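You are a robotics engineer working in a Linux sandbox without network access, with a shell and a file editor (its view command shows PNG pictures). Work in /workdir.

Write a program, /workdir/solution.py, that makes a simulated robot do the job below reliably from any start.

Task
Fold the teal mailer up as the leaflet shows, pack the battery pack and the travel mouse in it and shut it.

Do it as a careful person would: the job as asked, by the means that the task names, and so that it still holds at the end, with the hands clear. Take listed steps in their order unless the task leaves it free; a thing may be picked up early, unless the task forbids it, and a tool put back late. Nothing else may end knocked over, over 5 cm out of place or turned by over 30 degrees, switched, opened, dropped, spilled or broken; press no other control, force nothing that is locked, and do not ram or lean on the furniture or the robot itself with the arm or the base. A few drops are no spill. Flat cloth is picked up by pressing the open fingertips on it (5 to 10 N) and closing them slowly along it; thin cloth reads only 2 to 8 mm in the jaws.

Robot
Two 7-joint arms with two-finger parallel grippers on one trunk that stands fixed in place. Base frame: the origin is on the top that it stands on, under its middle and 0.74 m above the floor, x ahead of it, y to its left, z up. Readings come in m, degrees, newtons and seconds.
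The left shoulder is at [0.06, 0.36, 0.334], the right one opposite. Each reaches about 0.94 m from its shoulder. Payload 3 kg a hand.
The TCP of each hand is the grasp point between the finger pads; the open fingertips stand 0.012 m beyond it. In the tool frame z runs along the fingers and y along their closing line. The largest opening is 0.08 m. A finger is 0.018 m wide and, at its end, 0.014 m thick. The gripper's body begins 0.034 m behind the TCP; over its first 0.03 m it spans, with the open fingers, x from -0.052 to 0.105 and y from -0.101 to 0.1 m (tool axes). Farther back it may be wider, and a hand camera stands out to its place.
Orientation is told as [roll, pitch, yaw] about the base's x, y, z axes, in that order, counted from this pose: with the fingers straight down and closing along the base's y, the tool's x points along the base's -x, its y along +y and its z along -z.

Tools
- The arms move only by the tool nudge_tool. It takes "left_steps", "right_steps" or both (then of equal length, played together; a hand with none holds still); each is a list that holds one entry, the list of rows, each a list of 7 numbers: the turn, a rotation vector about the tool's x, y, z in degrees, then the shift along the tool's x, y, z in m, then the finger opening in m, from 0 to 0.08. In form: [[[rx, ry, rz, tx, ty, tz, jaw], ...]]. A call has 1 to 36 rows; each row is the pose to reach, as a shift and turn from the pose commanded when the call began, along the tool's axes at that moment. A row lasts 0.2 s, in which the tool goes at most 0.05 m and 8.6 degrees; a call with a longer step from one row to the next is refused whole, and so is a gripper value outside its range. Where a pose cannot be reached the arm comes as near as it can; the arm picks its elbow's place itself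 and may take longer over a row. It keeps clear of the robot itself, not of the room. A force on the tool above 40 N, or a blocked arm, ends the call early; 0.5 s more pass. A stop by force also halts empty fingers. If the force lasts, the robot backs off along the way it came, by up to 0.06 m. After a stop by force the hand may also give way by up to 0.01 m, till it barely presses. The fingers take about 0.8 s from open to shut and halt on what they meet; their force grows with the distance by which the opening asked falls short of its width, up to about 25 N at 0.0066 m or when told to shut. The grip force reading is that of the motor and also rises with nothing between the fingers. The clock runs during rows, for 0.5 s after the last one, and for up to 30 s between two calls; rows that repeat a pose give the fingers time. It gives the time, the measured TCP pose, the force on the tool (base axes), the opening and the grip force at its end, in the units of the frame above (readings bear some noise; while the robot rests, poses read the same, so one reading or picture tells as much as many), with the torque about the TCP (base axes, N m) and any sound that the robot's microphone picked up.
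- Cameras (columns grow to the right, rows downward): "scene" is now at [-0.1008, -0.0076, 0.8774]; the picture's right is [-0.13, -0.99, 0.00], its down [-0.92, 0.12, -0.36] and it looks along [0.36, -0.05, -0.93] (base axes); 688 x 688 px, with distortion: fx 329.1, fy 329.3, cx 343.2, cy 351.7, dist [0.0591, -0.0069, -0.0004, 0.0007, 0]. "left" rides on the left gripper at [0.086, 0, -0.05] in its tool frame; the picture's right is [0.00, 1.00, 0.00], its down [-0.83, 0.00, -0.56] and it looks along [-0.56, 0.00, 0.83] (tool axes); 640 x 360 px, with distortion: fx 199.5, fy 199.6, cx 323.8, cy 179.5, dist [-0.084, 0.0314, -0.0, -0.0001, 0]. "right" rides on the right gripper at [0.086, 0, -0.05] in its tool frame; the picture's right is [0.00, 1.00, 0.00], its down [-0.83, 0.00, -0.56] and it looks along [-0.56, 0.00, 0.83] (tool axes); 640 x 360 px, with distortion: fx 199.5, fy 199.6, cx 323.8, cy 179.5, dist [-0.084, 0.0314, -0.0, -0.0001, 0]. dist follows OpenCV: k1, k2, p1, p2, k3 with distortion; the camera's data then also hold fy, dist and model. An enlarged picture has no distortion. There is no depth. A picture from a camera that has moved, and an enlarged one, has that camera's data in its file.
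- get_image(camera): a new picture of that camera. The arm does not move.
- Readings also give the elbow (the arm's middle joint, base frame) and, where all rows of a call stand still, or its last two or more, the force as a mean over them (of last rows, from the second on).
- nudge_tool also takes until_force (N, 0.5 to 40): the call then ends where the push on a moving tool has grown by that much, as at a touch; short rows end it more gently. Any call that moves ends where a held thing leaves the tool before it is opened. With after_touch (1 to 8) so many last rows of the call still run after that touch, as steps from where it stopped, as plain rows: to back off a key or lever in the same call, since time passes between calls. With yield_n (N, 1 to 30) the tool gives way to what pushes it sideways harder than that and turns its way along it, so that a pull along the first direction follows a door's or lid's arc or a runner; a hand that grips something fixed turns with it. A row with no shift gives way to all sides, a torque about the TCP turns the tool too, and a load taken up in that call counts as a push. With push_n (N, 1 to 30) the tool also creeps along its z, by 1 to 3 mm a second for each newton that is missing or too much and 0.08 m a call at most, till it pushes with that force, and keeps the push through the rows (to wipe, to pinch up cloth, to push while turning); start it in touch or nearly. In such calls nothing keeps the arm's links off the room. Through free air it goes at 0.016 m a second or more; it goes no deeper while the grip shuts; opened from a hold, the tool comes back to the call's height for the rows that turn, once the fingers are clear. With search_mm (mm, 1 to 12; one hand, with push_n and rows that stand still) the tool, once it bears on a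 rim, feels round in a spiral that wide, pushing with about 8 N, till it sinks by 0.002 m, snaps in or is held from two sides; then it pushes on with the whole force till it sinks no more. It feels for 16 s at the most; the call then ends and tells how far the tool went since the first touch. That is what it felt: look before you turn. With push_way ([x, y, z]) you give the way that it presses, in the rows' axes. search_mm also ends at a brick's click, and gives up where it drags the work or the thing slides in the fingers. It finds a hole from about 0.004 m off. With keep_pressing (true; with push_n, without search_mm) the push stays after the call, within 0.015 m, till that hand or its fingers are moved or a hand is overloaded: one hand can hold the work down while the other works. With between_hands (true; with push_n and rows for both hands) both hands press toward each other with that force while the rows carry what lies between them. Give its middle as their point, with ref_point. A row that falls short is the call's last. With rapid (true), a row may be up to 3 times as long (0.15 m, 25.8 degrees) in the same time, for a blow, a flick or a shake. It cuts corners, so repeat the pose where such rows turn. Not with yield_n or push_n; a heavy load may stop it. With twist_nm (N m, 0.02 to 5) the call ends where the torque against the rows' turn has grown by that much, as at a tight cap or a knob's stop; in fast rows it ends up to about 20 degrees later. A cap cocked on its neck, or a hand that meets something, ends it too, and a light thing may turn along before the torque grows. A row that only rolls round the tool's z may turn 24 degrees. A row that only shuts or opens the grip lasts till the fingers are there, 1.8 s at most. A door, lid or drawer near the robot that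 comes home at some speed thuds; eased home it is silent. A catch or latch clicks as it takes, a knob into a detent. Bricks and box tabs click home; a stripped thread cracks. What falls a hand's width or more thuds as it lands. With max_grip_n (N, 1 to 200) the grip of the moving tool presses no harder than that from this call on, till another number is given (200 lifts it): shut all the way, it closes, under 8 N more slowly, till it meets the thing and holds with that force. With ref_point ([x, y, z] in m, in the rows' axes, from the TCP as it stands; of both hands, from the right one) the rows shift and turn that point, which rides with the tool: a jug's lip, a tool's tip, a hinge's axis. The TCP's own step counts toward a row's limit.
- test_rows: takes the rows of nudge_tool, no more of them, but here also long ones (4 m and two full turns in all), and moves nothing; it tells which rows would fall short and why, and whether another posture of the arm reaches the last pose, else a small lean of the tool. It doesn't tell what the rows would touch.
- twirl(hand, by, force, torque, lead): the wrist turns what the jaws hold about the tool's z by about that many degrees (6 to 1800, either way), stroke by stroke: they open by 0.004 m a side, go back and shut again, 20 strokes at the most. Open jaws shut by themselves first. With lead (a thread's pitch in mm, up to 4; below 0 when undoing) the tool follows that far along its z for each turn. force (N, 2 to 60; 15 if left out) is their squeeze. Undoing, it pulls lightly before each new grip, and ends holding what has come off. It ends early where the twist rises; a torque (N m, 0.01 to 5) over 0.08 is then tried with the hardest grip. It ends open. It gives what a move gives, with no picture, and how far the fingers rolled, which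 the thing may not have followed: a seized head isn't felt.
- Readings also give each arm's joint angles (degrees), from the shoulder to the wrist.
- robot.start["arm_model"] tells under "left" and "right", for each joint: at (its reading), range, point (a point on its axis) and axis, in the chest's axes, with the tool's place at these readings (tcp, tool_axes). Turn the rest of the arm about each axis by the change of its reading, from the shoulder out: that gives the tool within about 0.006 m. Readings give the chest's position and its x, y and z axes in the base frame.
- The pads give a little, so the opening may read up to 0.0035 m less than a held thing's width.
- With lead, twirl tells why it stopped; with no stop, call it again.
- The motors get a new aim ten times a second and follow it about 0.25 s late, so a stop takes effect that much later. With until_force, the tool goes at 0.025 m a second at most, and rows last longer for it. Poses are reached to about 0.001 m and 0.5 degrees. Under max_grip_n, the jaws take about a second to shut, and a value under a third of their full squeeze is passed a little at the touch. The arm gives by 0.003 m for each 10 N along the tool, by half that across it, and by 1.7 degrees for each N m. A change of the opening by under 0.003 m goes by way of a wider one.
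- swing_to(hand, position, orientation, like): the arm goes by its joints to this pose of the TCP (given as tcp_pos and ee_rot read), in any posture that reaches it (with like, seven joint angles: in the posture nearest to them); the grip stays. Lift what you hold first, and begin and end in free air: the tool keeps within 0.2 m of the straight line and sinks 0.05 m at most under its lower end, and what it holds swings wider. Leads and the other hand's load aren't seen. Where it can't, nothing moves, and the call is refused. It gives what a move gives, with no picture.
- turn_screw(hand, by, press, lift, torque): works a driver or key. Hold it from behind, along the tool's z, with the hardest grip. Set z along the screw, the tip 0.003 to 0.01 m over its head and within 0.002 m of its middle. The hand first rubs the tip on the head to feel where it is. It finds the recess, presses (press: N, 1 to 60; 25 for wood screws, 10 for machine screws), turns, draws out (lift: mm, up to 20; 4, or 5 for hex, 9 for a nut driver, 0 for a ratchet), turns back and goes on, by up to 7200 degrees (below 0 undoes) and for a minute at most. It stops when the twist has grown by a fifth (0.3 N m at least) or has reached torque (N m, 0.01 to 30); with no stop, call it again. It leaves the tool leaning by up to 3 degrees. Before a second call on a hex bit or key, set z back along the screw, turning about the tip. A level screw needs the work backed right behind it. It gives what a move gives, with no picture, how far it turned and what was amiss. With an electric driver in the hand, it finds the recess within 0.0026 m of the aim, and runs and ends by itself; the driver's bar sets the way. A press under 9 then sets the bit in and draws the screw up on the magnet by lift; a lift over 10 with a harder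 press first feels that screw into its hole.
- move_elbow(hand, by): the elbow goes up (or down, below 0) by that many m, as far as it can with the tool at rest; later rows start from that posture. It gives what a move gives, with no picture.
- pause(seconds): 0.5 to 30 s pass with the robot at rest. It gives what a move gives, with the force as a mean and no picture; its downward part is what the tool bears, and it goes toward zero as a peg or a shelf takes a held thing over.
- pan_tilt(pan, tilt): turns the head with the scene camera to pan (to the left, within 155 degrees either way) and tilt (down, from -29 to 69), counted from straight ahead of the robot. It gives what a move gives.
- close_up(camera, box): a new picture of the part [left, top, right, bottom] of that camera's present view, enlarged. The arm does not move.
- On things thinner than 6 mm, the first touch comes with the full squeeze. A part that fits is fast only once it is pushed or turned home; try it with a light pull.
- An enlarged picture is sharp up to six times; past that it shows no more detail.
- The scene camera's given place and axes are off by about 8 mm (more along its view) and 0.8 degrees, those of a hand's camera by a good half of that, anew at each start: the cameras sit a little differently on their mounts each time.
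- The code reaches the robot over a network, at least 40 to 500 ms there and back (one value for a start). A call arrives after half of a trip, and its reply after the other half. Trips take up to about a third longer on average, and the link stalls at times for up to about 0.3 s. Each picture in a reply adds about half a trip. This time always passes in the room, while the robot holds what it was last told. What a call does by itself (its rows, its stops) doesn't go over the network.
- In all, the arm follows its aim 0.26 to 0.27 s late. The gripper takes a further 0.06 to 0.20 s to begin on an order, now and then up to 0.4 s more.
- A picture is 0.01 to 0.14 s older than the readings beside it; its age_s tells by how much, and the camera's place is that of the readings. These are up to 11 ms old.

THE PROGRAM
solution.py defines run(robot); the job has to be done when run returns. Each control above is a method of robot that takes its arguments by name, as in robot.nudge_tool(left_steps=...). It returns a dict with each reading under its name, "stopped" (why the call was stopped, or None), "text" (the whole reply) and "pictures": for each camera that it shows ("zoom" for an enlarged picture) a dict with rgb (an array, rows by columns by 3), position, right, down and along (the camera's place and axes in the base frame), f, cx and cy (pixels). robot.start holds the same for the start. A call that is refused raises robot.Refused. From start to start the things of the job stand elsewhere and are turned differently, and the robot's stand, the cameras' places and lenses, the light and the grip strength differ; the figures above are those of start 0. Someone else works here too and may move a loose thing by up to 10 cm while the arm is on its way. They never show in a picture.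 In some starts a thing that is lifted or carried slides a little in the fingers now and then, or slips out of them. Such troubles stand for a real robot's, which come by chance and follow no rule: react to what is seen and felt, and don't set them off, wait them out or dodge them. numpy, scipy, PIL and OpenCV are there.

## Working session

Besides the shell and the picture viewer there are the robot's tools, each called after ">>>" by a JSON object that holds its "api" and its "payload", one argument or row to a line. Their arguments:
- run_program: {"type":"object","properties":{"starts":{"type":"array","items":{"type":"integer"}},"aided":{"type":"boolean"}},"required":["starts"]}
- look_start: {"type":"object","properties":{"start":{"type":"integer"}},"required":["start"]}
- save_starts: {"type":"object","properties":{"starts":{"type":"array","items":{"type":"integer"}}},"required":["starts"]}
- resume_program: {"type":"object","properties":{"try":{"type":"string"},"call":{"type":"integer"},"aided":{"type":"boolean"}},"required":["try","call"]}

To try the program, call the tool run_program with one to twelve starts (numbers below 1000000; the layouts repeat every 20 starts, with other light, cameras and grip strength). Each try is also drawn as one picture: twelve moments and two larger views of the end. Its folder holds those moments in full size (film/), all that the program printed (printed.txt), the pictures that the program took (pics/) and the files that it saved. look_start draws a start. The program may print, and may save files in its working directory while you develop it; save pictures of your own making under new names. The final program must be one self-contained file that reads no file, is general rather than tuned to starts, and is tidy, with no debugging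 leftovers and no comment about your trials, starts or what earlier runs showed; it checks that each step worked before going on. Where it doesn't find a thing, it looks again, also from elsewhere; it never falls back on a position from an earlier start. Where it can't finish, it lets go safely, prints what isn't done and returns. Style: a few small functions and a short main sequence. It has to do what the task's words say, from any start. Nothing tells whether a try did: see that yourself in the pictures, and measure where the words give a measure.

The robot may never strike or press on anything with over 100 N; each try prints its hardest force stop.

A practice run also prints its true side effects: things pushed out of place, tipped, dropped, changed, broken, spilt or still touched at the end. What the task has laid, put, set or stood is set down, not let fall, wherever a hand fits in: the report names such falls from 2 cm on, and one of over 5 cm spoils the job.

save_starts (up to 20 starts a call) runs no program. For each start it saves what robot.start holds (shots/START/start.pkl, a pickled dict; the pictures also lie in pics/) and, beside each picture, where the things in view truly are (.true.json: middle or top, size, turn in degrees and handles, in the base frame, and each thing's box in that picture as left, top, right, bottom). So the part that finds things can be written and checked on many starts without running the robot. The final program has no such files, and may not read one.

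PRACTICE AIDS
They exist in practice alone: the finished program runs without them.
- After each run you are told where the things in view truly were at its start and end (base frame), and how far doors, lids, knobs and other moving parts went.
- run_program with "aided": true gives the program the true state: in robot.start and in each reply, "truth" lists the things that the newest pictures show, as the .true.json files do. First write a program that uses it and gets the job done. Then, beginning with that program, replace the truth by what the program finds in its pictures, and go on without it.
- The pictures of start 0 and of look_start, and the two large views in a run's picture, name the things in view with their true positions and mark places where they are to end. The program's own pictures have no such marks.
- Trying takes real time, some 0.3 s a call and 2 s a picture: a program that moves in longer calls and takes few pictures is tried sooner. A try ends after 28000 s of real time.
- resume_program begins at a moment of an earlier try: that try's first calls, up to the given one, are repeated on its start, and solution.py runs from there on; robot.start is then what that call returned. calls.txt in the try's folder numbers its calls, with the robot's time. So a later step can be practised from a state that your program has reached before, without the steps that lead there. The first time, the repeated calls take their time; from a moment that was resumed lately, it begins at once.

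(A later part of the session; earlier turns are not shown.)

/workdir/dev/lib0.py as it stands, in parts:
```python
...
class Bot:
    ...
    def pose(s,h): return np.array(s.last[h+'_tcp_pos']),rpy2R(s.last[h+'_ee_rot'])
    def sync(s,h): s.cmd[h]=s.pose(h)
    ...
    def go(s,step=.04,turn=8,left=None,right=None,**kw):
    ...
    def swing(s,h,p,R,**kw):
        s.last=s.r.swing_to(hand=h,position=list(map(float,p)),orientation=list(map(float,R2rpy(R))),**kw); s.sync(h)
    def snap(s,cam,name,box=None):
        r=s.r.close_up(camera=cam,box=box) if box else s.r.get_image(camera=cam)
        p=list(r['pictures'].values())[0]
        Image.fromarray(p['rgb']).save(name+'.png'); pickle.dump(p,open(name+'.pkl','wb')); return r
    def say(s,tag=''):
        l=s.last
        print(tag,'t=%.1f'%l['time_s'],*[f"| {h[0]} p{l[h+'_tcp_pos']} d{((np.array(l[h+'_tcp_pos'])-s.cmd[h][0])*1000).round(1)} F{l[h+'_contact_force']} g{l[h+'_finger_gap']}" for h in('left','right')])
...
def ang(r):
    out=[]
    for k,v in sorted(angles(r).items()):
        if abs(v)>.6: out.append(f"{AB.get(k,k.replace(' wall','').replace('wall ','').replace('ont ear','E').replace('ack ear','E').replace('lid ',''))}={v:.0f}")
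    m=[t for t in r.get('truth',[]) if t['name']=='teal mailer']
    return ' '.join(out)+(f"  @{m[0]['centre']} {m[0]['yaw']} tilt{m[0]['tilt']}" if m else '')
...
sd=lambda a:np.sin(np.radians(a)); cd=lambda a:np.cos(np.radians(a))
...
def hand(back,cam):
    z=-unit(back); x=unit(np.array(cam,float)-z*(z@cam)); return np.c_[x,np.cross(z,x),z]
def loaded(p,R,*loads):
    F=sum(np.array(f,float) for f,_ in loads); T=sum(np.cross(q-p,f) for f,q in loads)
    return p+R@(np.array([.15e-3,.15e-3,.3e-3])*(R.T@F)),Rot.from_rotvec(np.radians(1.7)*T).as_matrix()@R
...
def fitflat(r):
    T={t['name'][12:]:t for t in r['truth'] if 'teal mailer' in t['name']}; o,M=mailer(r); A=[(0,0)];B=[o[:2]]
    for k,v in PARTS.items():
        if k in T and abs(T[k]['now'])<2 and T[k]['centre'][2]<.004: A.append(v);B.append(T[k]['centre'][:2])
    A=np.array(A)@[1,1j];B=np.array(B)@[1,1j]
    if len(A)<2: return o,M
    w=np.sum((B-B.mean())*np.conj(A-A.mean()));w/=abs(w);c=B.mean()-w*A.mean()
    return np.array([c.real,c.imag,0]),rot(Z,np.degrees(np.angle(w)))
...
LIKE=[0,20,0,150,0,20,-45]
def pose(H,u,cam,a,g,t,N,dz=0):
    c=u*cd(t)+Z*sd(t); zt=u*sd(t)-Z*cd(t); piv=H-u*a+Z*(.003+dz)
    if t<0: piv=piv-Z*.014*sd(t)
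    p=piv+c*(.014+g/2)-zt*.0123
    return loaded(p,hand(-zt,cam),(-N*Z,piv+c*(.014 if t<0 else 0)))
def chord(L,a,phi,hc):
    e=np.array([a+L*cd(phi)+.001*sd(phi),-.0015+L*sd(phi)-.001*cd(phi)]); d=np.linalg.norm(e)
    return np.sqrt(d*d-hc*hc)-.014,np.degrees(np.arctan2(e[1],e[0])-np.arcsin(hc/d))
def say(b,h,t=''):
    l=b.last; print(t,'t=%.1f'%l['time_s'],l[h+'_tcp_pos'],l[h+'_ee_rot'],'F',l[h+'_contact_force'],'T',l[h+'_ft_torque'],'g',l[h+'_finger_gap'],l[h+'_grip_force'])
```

View /workdir/pics/m.png

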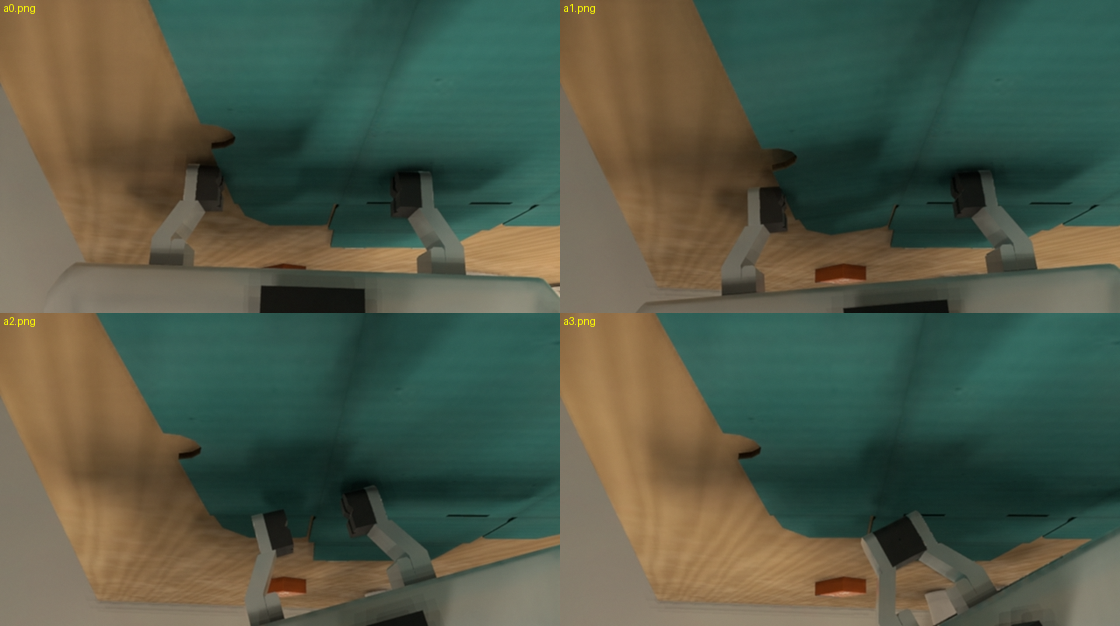

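```bash
cd /workdir; cat dev/lib0.py; cat dev/e1.py
```

```text
import numpy as np, pickle, time
from PIL import Image
from scipy.spatial.transform import Rotation as Rot, Slerp
np.set_printoptions(precision=4,suppress=True,linewidth=200)
R0=np.diag([-1.,1,-1])
def rpy2R(a): return Rot.from_euler('xyz',a,degrees=True).as_matrix()@R0
def R2rpy(R): return Rot.from_matrix(R@R0).as_euler('xyz',degrees=True)
def rot(ax,deg): return Rot.from_rotvec(np.array(ax,float)/np.linalg.norm(ax)*np.radians(deg)).as_matrix()
class Bot:
    def __init__(s,robot):
        s.r=robot; s.last=robot.start; s.cmd={}; s.jaw={}; s.n=0
        for h in('left','right'): s.sync(h); s.jaw[h]=min(.08,max(0,s.last[h+'_finger_gap']))
    def pose(s,h): return np.array(s.last[h+'_tcp_pos']),rpy2R(s.last[h+'_ee_rot'])
    def sync(s,h): s.cmd[h]=s.pose(h)
    def F(s,h): return np.array(s.last[h+'_contact_force'])
    def dense(s,h,way,step,turn):
        p,R=s.cmd[h]; j=s.jaw[h]; out=[]
        for w in way:
            q=np.array(w[0],float) if w[0] is not None else p; Q=w[1] if w[1] is not None else R; k=w[2] if len(w)>2 else j
            rv=Rot.from_matrix(R.T@Q).as_rotvec()
            n=max(1,int(np.ceil(max(np.linalg.norm(q-p)/step,np.degrees(np.linalg.norm(rv))/turn)-1e-9)))
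            for i in range(1,n+1): out.append((p+(q-p)*i/n,R@Rot.from_rotvec(rv*i/n).as_matrix(),k))
            p,R,j=q,Q,k
        return out
    def go(s,step=.04,turn=8,left=None,right=None,**kw):
        P={h:s.dense(h,w,step,turn) for h,w in(('left',left),('right',right)) if w}
        n=max(map(len,P.values()))
        for h in P: P[h]+= [P[h][-1]]*(n-len(P[h]))
        for a in range(0,n,36):
            args={}
            for h in P:
                p,R=s.cmd[h]
                args[h+'_steps']=[[[*map(float,Rot.from_matrix(R.T@Q).as_rotvec(degrees=True)),*map(float,R.T@(q-p)),float(k)] for q,Q,k in P[h][a:a+36]]]
            s.last=s.r.nudge_tool(**args,**kw)
            for h in P:
                q,Q,k=P[h][a:a+36][-1]; s.cmd[h]=(q,Q); s.jaw[h]=k
            if s.last['stopped']:
                print('STOP',s.last['stopped'][:90].replace('the force on the tool passed its limit','F').replace('stopped in',''))
                for h in P: s.sync(h)
                break
        return s.last
    def swing(s,h,p,R,**kw):
        s.last=s.r.swing_to(hand=h,position=list(map(float,p)),orientation=list(map(float,R2rpy(R))),**kw); s.sync(h)
    def snap(s,cam,name,box=None):
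        r=s.r.close_up(camera=cam,box=box) if box else s.r.get_image(camera=cam)
        p=list(r['pictures'].values())[0]
        Image.fromarray(p['rgb']).save(name+'.png'); pickle.dump(p,open(name+'.pkl','wb')); return r
    def say(s,tag=''):
        l=s.last
        print(tag,'t=%.1f'%l['time_s'],*[f"| {h[0]} p{l[h+'_tcp_pos']} d{((np.array(l[h+'_tcp_pos'])-s.cmd[h][0])*1000).round(1)} F{l[h+'_contact_force']} g{l[h+'_finger_gap']}" for h in('left','right')])
def angles(r):
    return {t['name'][12:].replace('left ','L').replace('right ','R'):t['now'] for t in r.get('truth',[]) if 'now' in t and 'mailer' in t['name']}
def mailer(r):
    m=[t for t in r['truth'] if t['name']=='teal mailer'][0]
    return np.array([*m['centre'][:2],0]),rot([0,0,1],m['yaw'])
AB={'front wall':'F','back wall':'B','lid':'lid','tuck flap':'tuck'}
def ang(r):
    out=[]
    for k,v in sorted(angles(r).items()):
        if abs(v)>.6: out.append(f"{AB.get(k,k.replace(' wall','').replace('wall ','').replace('ont ear','E').replace('ack ear','E').replace('lid ',''))}={v:.0f}")
    m=[t for t in r.get('truth',[]) if t['name']=='teal mailer']
    return ' '.join(out)+(f"  @{m[0]['centre']} {m[0]['yaw']} tilt{m[0]['tilt']}" if m else '')
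X,Y,Z=np.eye(3)
sd=lambda a:np.sin(np.radians(a)); cd=lambda a:np.cos(np.radians(a))
def unit(v): v=np.array(v,float); return v/np.linalg.norm(v)
def hand(back,cam):
    z=-unit(back); x=unit(np.array(cam,float)-z*(z@cam)); return np.c_[x,np.cross(z,x),z]
def loaded(p,R,*loads):
    F=sum(np.array(f,float) for f,_ in loads); T=sum(np.cross(q-p,f) for f,q in loads)
    return p+R@(np.array([.15e-3,.15e-3,.3e-3])*(R.T@F)),Rot.from_rotvec(np.radians(1.7)*T).as_matrix()@R
CAMP=np.array([.086,0,-.05]); CAMR=np.c_[[0,1,0],[-.829,0,-.559],[-.559,0,.829]]
def look(cam,target,down):
    a=unit(np.array(target)-cam); d=unit(np.array(down,float)-a*(a@down)); R=np.c_[np.cross(d,a),d,a]@CAMR.T
    return np.array(cam)-R@CAMP,R
PARTS={'left inner wall':(-.1854,0),'right inner wall':(.1854,0),'left outer wall':(-.1203,0),'right outer wall':(.1203,0),'back wall':(0,.0835)}
def fitflat(r):
    T={t['name'][12:]:t for t in r['truth'] if 'teal mailer' in t['name']}; o,M=mailer(r); A=[(0,0)];B=[o[:2]]
    for k,v in PARTS.items():
        if k in T and abs(T[k]['now'])<2 and T[k]['centre'][2]<.004: A.append(v);B.append(T[k]['centre'][:2])
    A=np.array(A)@[1,1j];B=np.array(B)@[1,1j]
    if len(A)<2: return o,M
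    w=np.sum((B-B.mean())*np.conj(A-A.mean()));w/=abs(w);c=B.mean()-w*A.mean()
    return np.array([c.real,c.imag,0]),rot(Z,np.degrees(np.angle(w)))
def yaw(M): return np.degrees(np.arctan2(M[1,0],M[0,0]))
LIKE=[0,20,0,150,0,20,-45]
def pose(H,u,cam,a,g,t,N,dz=0):
    c=u*cd(t)+Z*sd(t); zt=u*sd(t)-Z*cd(t); piv=H-u*a+Z*(.003+dz)
    if t<0: piv=piv-Z*.014*sd(t)
    p=piv+c*(.014+g/2)-zt*.0123
    return loaded(p,hand(-zt,cam),(-N*Z,piv+c*(.014 if t<0 else 0)))
def chord(L,a,phi,hc):
    e=np.array([a+L*cd(phi)+.001*sd(phi),-.0015+L*sd(phi)-.001*cd(phi)]); d=np.linalg.norm(e)
    return np.sqrt(d*d-hc*hc)-.014,np.degrees(np.arctan2(e[1],e[0])-np.arcsin(hc/d))
def say(b,h,t=''):
    l=b.last; print(t,'t=%.1f'%l['time_s'],l[h+'_tcp_pos'],l[h+'_ee_rot'],'F',l[h+'_contact_force'],'T',l[h+'_ft_torque'],'g',l[h+'_finger_gap'],l[h+'_grip_force'])
def run(robot):
    b=Bot(robot); o,M=fitflat(robot.start); h='left'
    H=o+M@[.04,-.054,0]; u=-M[:,1]; cam=M[:,0]; L=.0583; a=.0357; N=18
    P=lambda g,t,N,dz=0,du=0:pose(H+u*du,u,cam,a,g,t,N,dz)
    b.swing('right',*look(o+M@[-.15,-.08,.075],o+M@[.04,-.08,.02],Z),like=LIKE)
    b.swing(h,*P(.08,-2,0,.03,.004),like=LIKE); print(b.last['left_joint angles'],b.last['right_joint angles'])
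    b.go(left=[P(.08,-2,0,.004,.004)],step=.01); b.sync(h)
    b.go(left=[P(.08,-2,0,.0006,.004)],step=.002); say(b,h,'low')
    H=H-u*.002
    b.go(left=[P(.08,-2,0,.0006)],step=.0015); say(b,h,'touch')
    b.go(left=[P(.08,-2,N)]*2,step=.002); say(b,h,'down')
    b.go(left=[(None,None,0)]*4,max_grip_n=10); say(b,h,'closed'); print(ang(b.snap('right','a0',[200,90,440,225])))
    for k,ph in enumerate([(0,10),(10,25),(25,45)]):
        b.go(left=[P(*chord(L,a,f,0),N) for f in np.arange(ph[0],ph[1]+.1,1.25)[1:]]); say(b,h,str(ph)+str(np.round(chord(L,a,ph[1],0),4))); print(ang(b.snap('right',f'a{k+1}',[200,90,440,225])))
```

```bash
cd /workdir; ls; ls dev; ls runs; cat dev/kin.py; cat dev/mont.py; cat dev/pr.sh; cat dev/rect.py
```

```text
dev
pics
runs
shots
show_true.py
solution.py
start0
e1.py
kin.py
lib0.py
mont.py
pr.sh
rect.npy
rect.py
002_start0
003_start14
004_start14
005_start5
006_start8
007_start5
008_start5
009_start5
010_start5
011_start5
012_start5
013_start5
014_start5
015_start5
016_start25
016_start45
016_start5
016_start65
017_start0
018_start0
019_start0
020_start0
import numpy as np,pickle
from scipy.spatial.transform import Rotation as Rot
AM=pickle.load(open('/workdir/shots/5/start.pkl','rb'))['arm_model']
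CH=np.array([0,0,.334])
def rv(v):
    a=np.linalg.norm(v)
    if a<1e-12: return np.eye(3)
    k=v/a;K=np.array([[0,-k[2],k[1]],[k[2],0,-k[0]],[-k[1],k[0],0]]);return np.eye(3)+np.sin(a)*K+(1-np.cos(a))*K@K
def fk(h,q):
    m=AM[h];R=np.eye(3);t=np.zeros(3);P=[];A=[]
    for i in range(7):
        p=np.array(m['point'][i]);a=np.array(m['axis'][i]);a=a/np.linalg.norm(a)
        P.append(R@p+t+CH);A.append(R@a)
        Ri=rv(a*np.radians(q[i]-m['at'][i]));t=R@(p-Ri@p)+t;R=R@Ri
    return R@m['tcp']+t+CH,R@np.array(m['tool_axes']).T,np.array(P),np.array(A)
def ik(h,p,R,q0,it=60,pull=0.,home=None):
    rg=np.array(AM[h]['range']);lo,hi=rg[:,0]+1,rg[:,1]-1;q=np.array(q0,float)
    for k in range(it):
        x,Q,P,A=fk(h,q);e=np.r_[p-x,.3*Rot.from_matrix(R@Q.T).as_rotvec()]
        if np.linalg.norm(e)<2e-4 and (not pull or k>8): break
        J=np.vstack([np.cross(A,x-P).T,.3*A.T]);n=np.linalg.norm(e);e=e*min(1,.08/n)
        w=np.ones(7)
        for _ in range(3):
            Jw=J*w;G=Jw.T@np.linalg.inv(Jw@Jw.T+1e-5*np.eye(6));d=w*(G@e)
            if pull: z=np.radians(home-q)*pull*w;d+=z-w*(G@(J@z))
            qn=q+np.degrees(d);bad=((qn<lo)|(qn>hi))&(w>0)
            if not bad.any():break
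            w[bad]=0
        q=np.clip(qn,lo,hi)
    x,Q,P,A=fk(h,q)
    return q,np.linalg.norm(p-x)+.3*np.linalg.norm(Rot.from_matrix(R@Q.T).as_rotvec())
def margin(h,q):
    rg=np.array(AM[h]['range']);return np.minimum(q-rg[:,0],rg[:,1]-q)
def sols(h,p,R,n=30,seed=0):
    g=np.random.default_rng(seed);out=[]
    for i in range(n):
        q0=np.array([0,10,0,140,0,30,-45.])+g.normal(size=7)*[50,25,50,15,70,25,80]
        rg=np.array(AM[h]['range']);q,e=ik(h,p,R,np.clip(q0,rg[:,0]+5,rg[:,1]-5))
        if e<1e-3: out.append(q)
    return out
import sys,glob,os
from PIL import Image,ImageDraw
# mont.py cols width names... (names relative to newest run unless they hold a slash)
cols,w=int(sys.argv[1]),int(sys.argv[2]); d=os.environ.get('D') or sorted(glob.glob('/workdir/runs/*'),key=lambda s:int(os.path.basename(s).split('_')[0]))[-1]
fs=[]
for n in sys.argv[3:]: fs+=sorted(glob.glob(n if n.startswith(('/','runs')) else f'{d}/{n}'+('' if n.endswith('.png') else '.png')))
ims=[Image.open(f).convert('RGB') for f in fs]; ims=[i.resize((w,int(i.height*w/i.width)),Image.LANCZOS) for i in ims]
rows=[ims[i:i+cols] for i in range(0,len(ims),cols)]
W=Image.new('RGB',(w*cols,sum(max(i.height for i in r) for r in rows))); y=0;k=0
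for r in rows:
    for j,i in enumerate(r):
        ImageDraw.Draw(i).text((4,2),os.path.basename(fs[k]),fill=(255,255,0)); k+=1; W.paste(i,(j*w,y))
    y+=max(i.height for i in r)
W.save('/workdir/pics/m.png')
d=$(ls -d /workdir/runs/* | sort -V | tail -1); cat $d/printed.txt
import pickle,numpy as np,cv2,glob,sys
from PIL import Image,ImageDraw
def proj(p,X):
    d=X-p['position']; z=d@p['along']; x=d@p['right']/z; y=d@p['down']/z
    if p.get('dist') is not None:
        k1,k2,p1,p2,k3=p['dist']; r=x*x+y*y; g=1+k1*r+k2*r*r+k3*r**3
        x,y=x*g+2*p1*x*y+p2*(r+2*x*x),y*g+p1*(r+2*y*y)+2*p2*x*y
    return np.stack([p['cx']+p['f']*x,p['cy']+p.get('fy',p['f'])*y],-1)
if __name__=='__main__':
    d='runs/006_start8'; o=np.array([0.313,-0.104,0.003]); a=np.radians(91)
    M=np.array([[np.cos(a),-np.sin(a),0],[np.sin(a),np.cos(a),0],[0,0,1]])
    s=0.00025; xs=np.arange(-.23,.23,s); ys=np.arange(.29,-.13,-s); X,Y=np.meshgrid(xs,ys)
    P=np.stack([X,Y,0*X],-1)@M.T+o; out=None
    for n in ['a']+[f'z{i}' for i in range(8)]:
        p=pickle.load(open(f'{d}/{n}.pkl','rb')); uv=proj(p,P).astype(np.float32); h,w=p['rgb'].shape[:2]
        im=cv2.remap(p['rgb'],uv[...,0],uv[...,1],cv2.INTER_CUBIC); ok=(uv[...,0]>1)&(uv[...,0]<w-2)&(uv[...,1]>1)&(uv[...,1]<h-2)
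        if out is None: out=im
        else: out[ok]=im[ok]
    np.save('dev/rect.npy',out)
    I=Image.fromarray(out); D=ImageDraw.Draw(I)
    for x in np.arange(-.22,.23,.02): D.line([((x+.23)/s,0),((x+.23)/s,12)],fill='red'); D.text(((x+.23)/s,14),'%d'%round(x*1000),fill='black')
    for y in np.arange(-.12,.29,.02): D.line([(0,(.29-y)/s),(12,(.29-y)/s)],fill='red'); D.text((14,(.29-y)/s),'%d'%round(y*1000),fill='black')
    I.save('pics/rect.png')
```

View /workdir/start0/pics/000_scene.png

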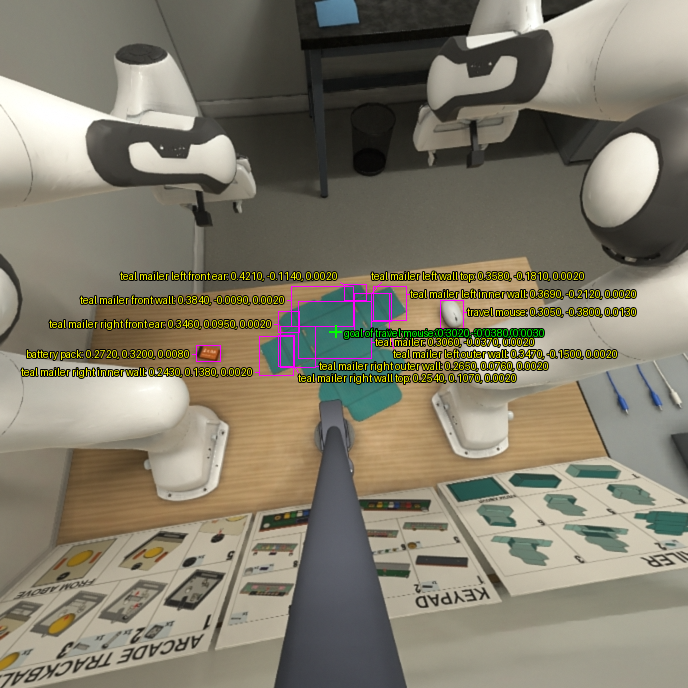

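```bash
cd /workdir; ls runs/014_start5 runs/016_start5 runs/020_start0; cat runs/014_start5/printed.txt | cut -c1-220 | head -40; cat runs/014_start5/calls.txt | cut -c1-200 | head -30; cat runs/020_start0/printed.txt
```

```text
runs/014_start5:
a.pkl
a.png
calls.txt
film
film.png
pics
printed.txt
r.pkl
r.png
s.pkl
s.png
solution.py

runs/016_start5:
calls.txt
film
film.png
pics
printed.txt
solution.py

runs/020_start0:
a0.pkl
a0.png
a1.pkl
a1.png
a2.pkl
a2.png
a3.pkl
a3.png
calls.txt
film
film.png
pics
printed.txt
solution.py
35 28.4 | rest 9.5
50 47.0 | rest 21.7
65 64.6 | rest 31.6
95 94.4 | rest 48.2
95 94.6[ 2.3 -0.3 -0.3][ 3.4 -0.1  0.2] | rest 55.0
95 94.7 | rest 55.0
120 119.6 | rest 63.8
140 135.9 | rest 73.6
155 143.0 | rest 80.9
STOP stopped in row 22 (right hand): the force on the tool passed its limit at 42 N (the readings are from after the stop); the commanded pose is now the measured one
170 140.7 | rest 83.6
170 145.6[-3.2 -2.9 25.9][-2.3  1.4 11.9] | rest 95.5
LfrE=-38 RbE=1 RfrE=-38 Rwing=1 F=96  @[0.354, -0.032, 0.002] 84.0 tilt0
LfrE=-38 RbE=1 RfrE=-38 Rwing=1 F=95  @[0.354, -0.032, 0.002] 84.0 tilt0
1 3.1 s nudge_tool
2 5.7 s nudge_tool
3 8.2 s nudge_tool
4 8.4 s get_image
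5 11.0 s nudge_tool
6 11.2 s get_image
7 14.6 s nudge_tool
8 14.7 s get_image
9 18.0 s nudge_tool
10 18.1 s get_image
11 22.2 s nudge_tool
12 22.4 s get_image
13 26.2 s nudge_tool
14 26.4 s get_image
15 31.7 s nudge_tool
16 31.9 s get_image
17 36.5 s nudge_tool
18 36.6 s get_image
19 41.4 s nudge_tool
20 41.6 s get_image
21 44.6 s pause
22 65.3 s pause
23 68.0 s pause
24 72.3 s nudge_tool
25 72.5 s get_image
26 77.3 s nudge_tool
27 77.5 s get_image
28 82.1 s nudge_tool
29 82.3 s get_image
30 88.2 s nudge_tool
[31.6, 21.0, 13.1, 144.5, -11.6, 16.2, -15.1] [-47.2, 51.4, 64.6, 149.2, -27.1, 13.0, -73.8]
low t=7.4 [0.3645, 0.0267, 0.0148] [-2.3, 0.4, -70.1] F [-0.5, -0.1, -0.4] T [0.01, 0.01, -0.01] g 0.0798 0.0
touch t=9.1 [0.3591, 0.0247, 0.0145] [-2.2, 0.4, -70.1] F [0.6, -0.5, 0.3] T [-0.02, -0.01, -0.01] g 0.0798 0.1
down t=10.7 [0.3592, 0.0242, 0.0137] [-1.6, 0.1, -70.4] F [-1.1, 1.5, 14.6] T [-0.16, 0.41, -0.05] g 0.0798 0.0
closed t=17.1 [0.3594, 0.0242, 0.0137] [-1.6, 0.0, -70.4] F [-0.8, 1.3, 15.2] T [-0.15, 0.44, 0.06] g 0.0776 9.2
  @[0.304, -0.038, 0.002] 110.0 tilt0
(0, 10)[0.0796 4.6812] t=20.9 [0.358, 0.024, 0.0188] [5.0, -0.1, -70.4] F [-1.4, 1.6, 11.3] T [-0.16, 0.74, -0.21] g 0.0774 8.8
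F=9  @[0.303, -0.038, 0.002] 110.0 tilt0
(10, 25)[ 0.0777 14.0315] t=25.3 [0.3549, 0.0225, 0.0227] [15.0, 0.1, -70.3] F [-0.2, -0.8, 0.4] T [-0.01, 0.02, 0.0] g 0.0311 0.0
  @[0.316, -0.035, 0.002] 109.0 tilt0
(25, 45)[ 0.0729 26.6839] t=30.1 [0.3463, 0.0194, 0.0324] [27.4, 0.2, -70.1] F [-0.5, -0.3, 0.1] T [-0.02, -0.03, 0.0] g 0.0003 19.6
  @[0.316, -0.035, 0.002] 109.0 tilt0
```

```bash
cd /workdir; python -c "
import pickle,json
s=pickle.load(open('shots/0/start.pkl','rb'))
print(s.keys()); print(s['text'][:1500]); print(s['arm_model']['left']['range']); print({k:(v if k!='rgb' else v.shape) for k,v in s['pictures']['left'].items()})
"; ls shots/0 shots/0/pics; python -c "
import json
for t in json.load(open('/workdir/shots/0/pics/000_scene.true.json')): print(t)" | cut -c1-330 | head -12
```

```text
dict_keys(['stopped', 'text', 'time_s', 'left_tcp_pos', 'left_ee_rot', 'left_contact_force', 'left_ft_torque', 'left_finger_gap', 'left_grip_force', 'left_joint angles', 'left_elbow', 'right_tcp_pos', 'right_ee_rot', 'right_contact_force', 'right_ft_torque', 'right_finger_gap', 'right_grip_force', 'right_joint angles', 'right_elbow', 'chest position', 'chest axes', 'head pan, tilt', 'pictures', 'arm_model'])
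time_s: 0.0
left_tcp_pos: [0.5053, 0.2039, 0.2796]
left_ee_rot: [0.0, 0.0, 0.0]
left_contact_force: [0.8, -0.6, 0.8]
left_ft_torque: [0.02, -0.02, 0.0]
left_finger_gap: 0.0798
left_grip_force: 0.1
left_joint angles: [1.7, -9.6, 17.4, 137.3, 3.6, 51.9, 16.6]
left_elbow: [0.0841, 0.335, 0.6601]
right_tcp_pos: [0.5548, -0.348, 0.3119]
right_ee_rot: [0.0, 0.0, 0.0]
right_contact_force: [0.1, -0.3, 0.5]
right_ft_torque: [0.02, -0.02, -0.01]
right_finger_gap: 0.0801
right_grip_force: 0.1
right_joint angles: [0.4, -7.6, 0.9, 130.5, 0.1, 57.1, 1.3]
right_elbow: [0.0982, -0.3575, 0.6574]
chest position: [0.0001, 0.0001, 0.3339]
chest axes: [[1.0, 0.0, 0.0], [0.0, 1.0, 0.0], [0.0, 0.0, 1.0]]
head pan, tilt: [-7.3, 68.8]
[[-164.0, 164.0], [-99.0, 99.0], [-164.0, 164.0], [6.0, 174.0], [-164.0, 164.0], [-33.0, 179.0], [-209.0, 119.0]]
{'position': array([0.4205, 0.2037, 0.3311]), 'right': array([-0.0021,  1.    , -0.0011]), 'down': array([0.8267, 0.0023, 0.5626]), 'along': array([ 5.626e-01,  2.000e-04, -8.267e-01]), 'f': 199.5, 'cx': 323.8, 'cy': 179.5, 'fy': 199.6, 'dist': array([-0.084 ,  0.0314, -0.    , -0.0001,  0.    ]), 'model': 'radial', 'age_s': 0.138, 'rgb': (360, 640, 3)}
shots/0:
pics
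start.pkl

shots/0/pics:
000_left.json
000_left.png
000_left.true.json
000_right.json
000_right.png
000_right.true.json
000_scene.json
000_scene.png
000_scene.true.json
time_s
things
```

```bash
cd /workdir; sed -n '/^def run/,$p' runs/014_start5/solution.py | cut -c1-220; sed -n '/^def run/,$p' runs/016_start5/solution.py | cut -c1-220 | head -20; python -c "
import json
for t in json.load(open('/workdir/shots/0/pics/000_scene.true.json'))['things']: print(t)" | cut -c1-330 | head -8
```

```text
def run(robot):
    b=Bot(robot); o,M=mailer(robot.start)
    W=lambda x,y,z:o+M@[x,y,z]
    R1=rpy2R([0,0,-90]); RL=M@R1
    def at(a,r=.0582,dep=.012):
        c,s=np.cos(np.radians(a)),np.sin(np.radians(a))
        lean=np.interp(a,[0,45,90,180],[30,10,0,0]); R=rot([1,0,0],lean)@R1
        dep=np.interp(a,[0,80,100,180],[.012,.008,.0,0]); r=np.interp(a,[0,80,100,180],[r,r,.05,.05])
        return o+M@(np.array([-.06,-.054-r*c-.0015*s+.004,.0015+r*s-.0015*c])-R@[.009,0,.012-dep]),M@R
    p,R=at(0)
    b.go(left=[([.4,.15,.2],rpy2R([0,0,0]),0.08),(W(.125,0.02,.03),RL)],right=[(p+[.02,0,.1],R,0.),(p+[.02,0,.0],R)])
    b.go(left=[(W(.125,0.02,.007),RL)]*2,right=[(p+[.005,0,0],R)]*2,step=.003)
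    prev=0
    def A(n): return angles(b.snap('right',n)).get('front wall')
    for a,hold in [(35,0),(50,0),(65,0),(95,0),(95,20),(95,0),(120,0),(140,0),(155,0),(170,0),(170,20)]:
        if a==140: b.go(left=[(W(.125,0.02,.04),RL),(W(.125,0.07,.04),RL),(W(.125,0.07,.02),RL),(W(.125,0.07,.01),RL)],step=.01)
        b.go(right=[at(x) for x in np.arange(prev,a+.1,5)]+[at(a)],step=.01); s=f"{a} {A('a')}"
        if hold: b.last=robot.pause(seconds=2); s+=str(b.F('right')); robot.pause(seconds=hold); b.last=robot.pause(seconds=2); s+=str(b.F('right'))
        prev=max(0,a-85)
        b.go(right=[at(x) for x in np.arange(a,prev-.1,-5)],step=.01)
        print(s,'| rest',A('r'))
    b.go(right=[(W(-.04,-.16,.1),RL)])
    for i in range(2): print(ang(b.snap('scene','s'))); robot.pause(seconds=30)
def run(robot):
    t=time.time()
    robot.pause(seconds=15)
    print(t,time.time()-t); t=time.time()
    robot.get_image(camera='left')
    print(time.time()-t)
{'name': 'teal mailer', 'centre': [0.306, -0.037, 0.002], 'size': [0.181, 0.108, 0.003], 'yaw': 110.0, 'tilt': 0, 'foot_top_z': [0.0, 0.003], 'box': [298, 301, 371, 358]}
{'name': 'battery pack', 'centre': [0.272, 0.32, 0.008], 'size': [0.054, 0.032, 0.016], 'yaw': -108.0, 'tilt': 0, 'foot_top_z': [0.0, 0.016], 'box': [196, 345, 220, 361]}
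{'name': 'teal mailer inside', 'top': [0.302, -0.038, 0.003], 'size': [0.137, 0.081], 'yaw': 110.0}
{'name': 'travel mouse', 'centre': [0.305, -0.38, 0.013], 'size': [0.052, 0.087, 0.026], 'yaw': 96.0, 'tilt': 0, 'foot_top_z': [0.0, 0.026], 'box': [440, 300, 463, 328]}
{'name': 'teal mailer right front ear', 'centre': [0.346, 0.095, 0.002], 'handles': [[0.336, 0.111, 0.002]], 'moves': 'turns', 'axis': [0.94, 0.34, 0.0], 'pivot': [0.356, 0.074, 0.002], 'now': -0.0, 'shut_open': [90.0, 0.0], 'box': [278, 311, 299, 332]}
{'name': 'teal mailer front wall', 'centre': [0.384, -0.009, 0.002], 'moves': 'turns', 'axis': [0.34, -0.94, 0.0], 'pivot': [0.357, -0.019, 0.002], 'now': 0.0, 'shut_open': [90.0, 0.0], 'box': [291, 286, 353, 326]}
{'name': 'teal mailer left inner wall', 'centre': [0.369, -0.212, 0.002], 'handles': [[0.376, -0.232, 0.002]], 'moves': 'turns', 'axis': [-0.94, -0.34, 0.0], 'pivot': [0.359, -0.184, 0.002], 'now': 0.0, 'shut_open': [90.0, 0.0], 'box': [373, 286, 406, 320]}
{'name': 'teal mailer right wall top', 'centre': [0.254, 0.107, 0.002], 'moves': 'turns', 'axis': [0.94, 0.34, 0.0], 'pivot': [0.255, 0.104, 0.002], 'now': 0.0, 'shut_open': [90.0, 0.0], 'box': [278, 335, 294, 366]}
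```

```bash
cd /workdir; cat > dev/e1.py <<'E'
def toe(pt,u,lean,side=0):
    R=hand(Z*cd(lean)+u*sd(lean),u); return pt-R[:,2]*.0123+R[:,0]*.009,R
def run(robot):
    b=Bot(robot); o,M=fitflat(robot.start); W=lambda *v:o+M@v
    V=int(np.argmin([np.linalg.norm(o[:2]-c) for c in [(.306,-.037),(.274,.008),(.255,-.092),(.277,-.026),(.305,-.087)]])); print('V',V)
    u=-M[:,1]; L=.0583
    if V==2:
        h='left';H=W(.04,-.054,0); cam=M[:,0]; a=.0357; N=30
        P=lambda g,t,N,dz=0,du=0:pose(H+u*du,u,cam,a,g,t,N,dz)
        b.swing(h,*P(.08,-2,0,.03,.004),like=LIKE)
        b.go(left=[P(.08,-2,0,.004,.004)],step=.01); b.sync(h)
        b.go(left=[P(.08,-2,0,.0006,.004)],step=.002)
        H=H-u*.002
        b.go(left=[P(.08,-2,0,.0006)],step=.0015)
        b.go(left=[P(.08,-2,N)]*2,step=.002); say(b,h,'down')
        b.go(left=[(None,None,0)]*4,max_grip_n=18); say(b,h,'closed')
        for k,ph in enumerate([(0,10),(10,25),(25,45)]):
            b.go(left=[P(*chord(L,a,f,0),N) for f in np.arange(ph[0],ph[1]+.1,2.5)[1:]]); say(b,h,str(ph)); print(ang(b.snap('left','a')))
        return
    RH=hand(M@[.35,.2,1],M[:,1]); ph=W(.035,0,.003+.0123+.005)
    H=W(-.045,-.054,0)
    b.swing('left',ph+Z*.04,RH,like=LIKE); b.swing('right',*toe(H+u*(L+.008)+Z*.03,u,0),like=[0,20,0,150,0,20,100])
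    b.go(left=[(ph+Z*.004,RH,0)],right=[(*toe(H+u*(L+.008)+Z*.005,u,0),0)],step=.008)
    b.go(left=[(ph-Z*.02,RH)],until_force=3,step=.002); ph=b.cmd['left'][0]
    b.go(right=[toe(H+u*(L+.008)-Z*.004,u,0)],until_force=2,step=.001); say(b,'right','table'); z0=b.cmd['right'][0][2]-.0123
    b.go(right=[toe(H+u*(L+.008)+Z*.0005,u,0)]*2,left=[loaded(ph,RH,(-28*Z,ph))]*2,step=.002); say(b,'left','hold'); say(b,'right','hover')
    b.go(right=[toe(H+u*(L-.008)+Z*.0005,u,0)],until_force=2,step=.001); say(b,'right','edge'); say(b,'left','hold')
    e=(b.cmd['right'][0]-H)@u-.009; print('edge at',e); H=H+u*(e-L)
    d={0:.0035,1:.0035,3:.0055,4:.002}[V]
    def P(f):
        lean=np.interp(f,[0,3,12,45],[0,0,25,25]) if V==1 else 0
        return toe(H+(u*cd(f)+Z*sd(f))*(L-d)+Z*.0005+u*.001*sd(f),u,lean)
    b.go(right=[P(0)]*2,step=.001); say(b,'right','push'); say(b,'left','hold')
    for ph in [(0,10),(10,25),(25,50)]:
        b.go(right=[P(f) for f in np.arange(ph[0],ph[1]+.1,2.5)[1:]]); say(b,'right',str(ph)); print(ang(b.snap('right','a%d'%ph[1])))
E
cat dev/lib0.py dev/e1.py > solution.py
```

```text
(no output)
```

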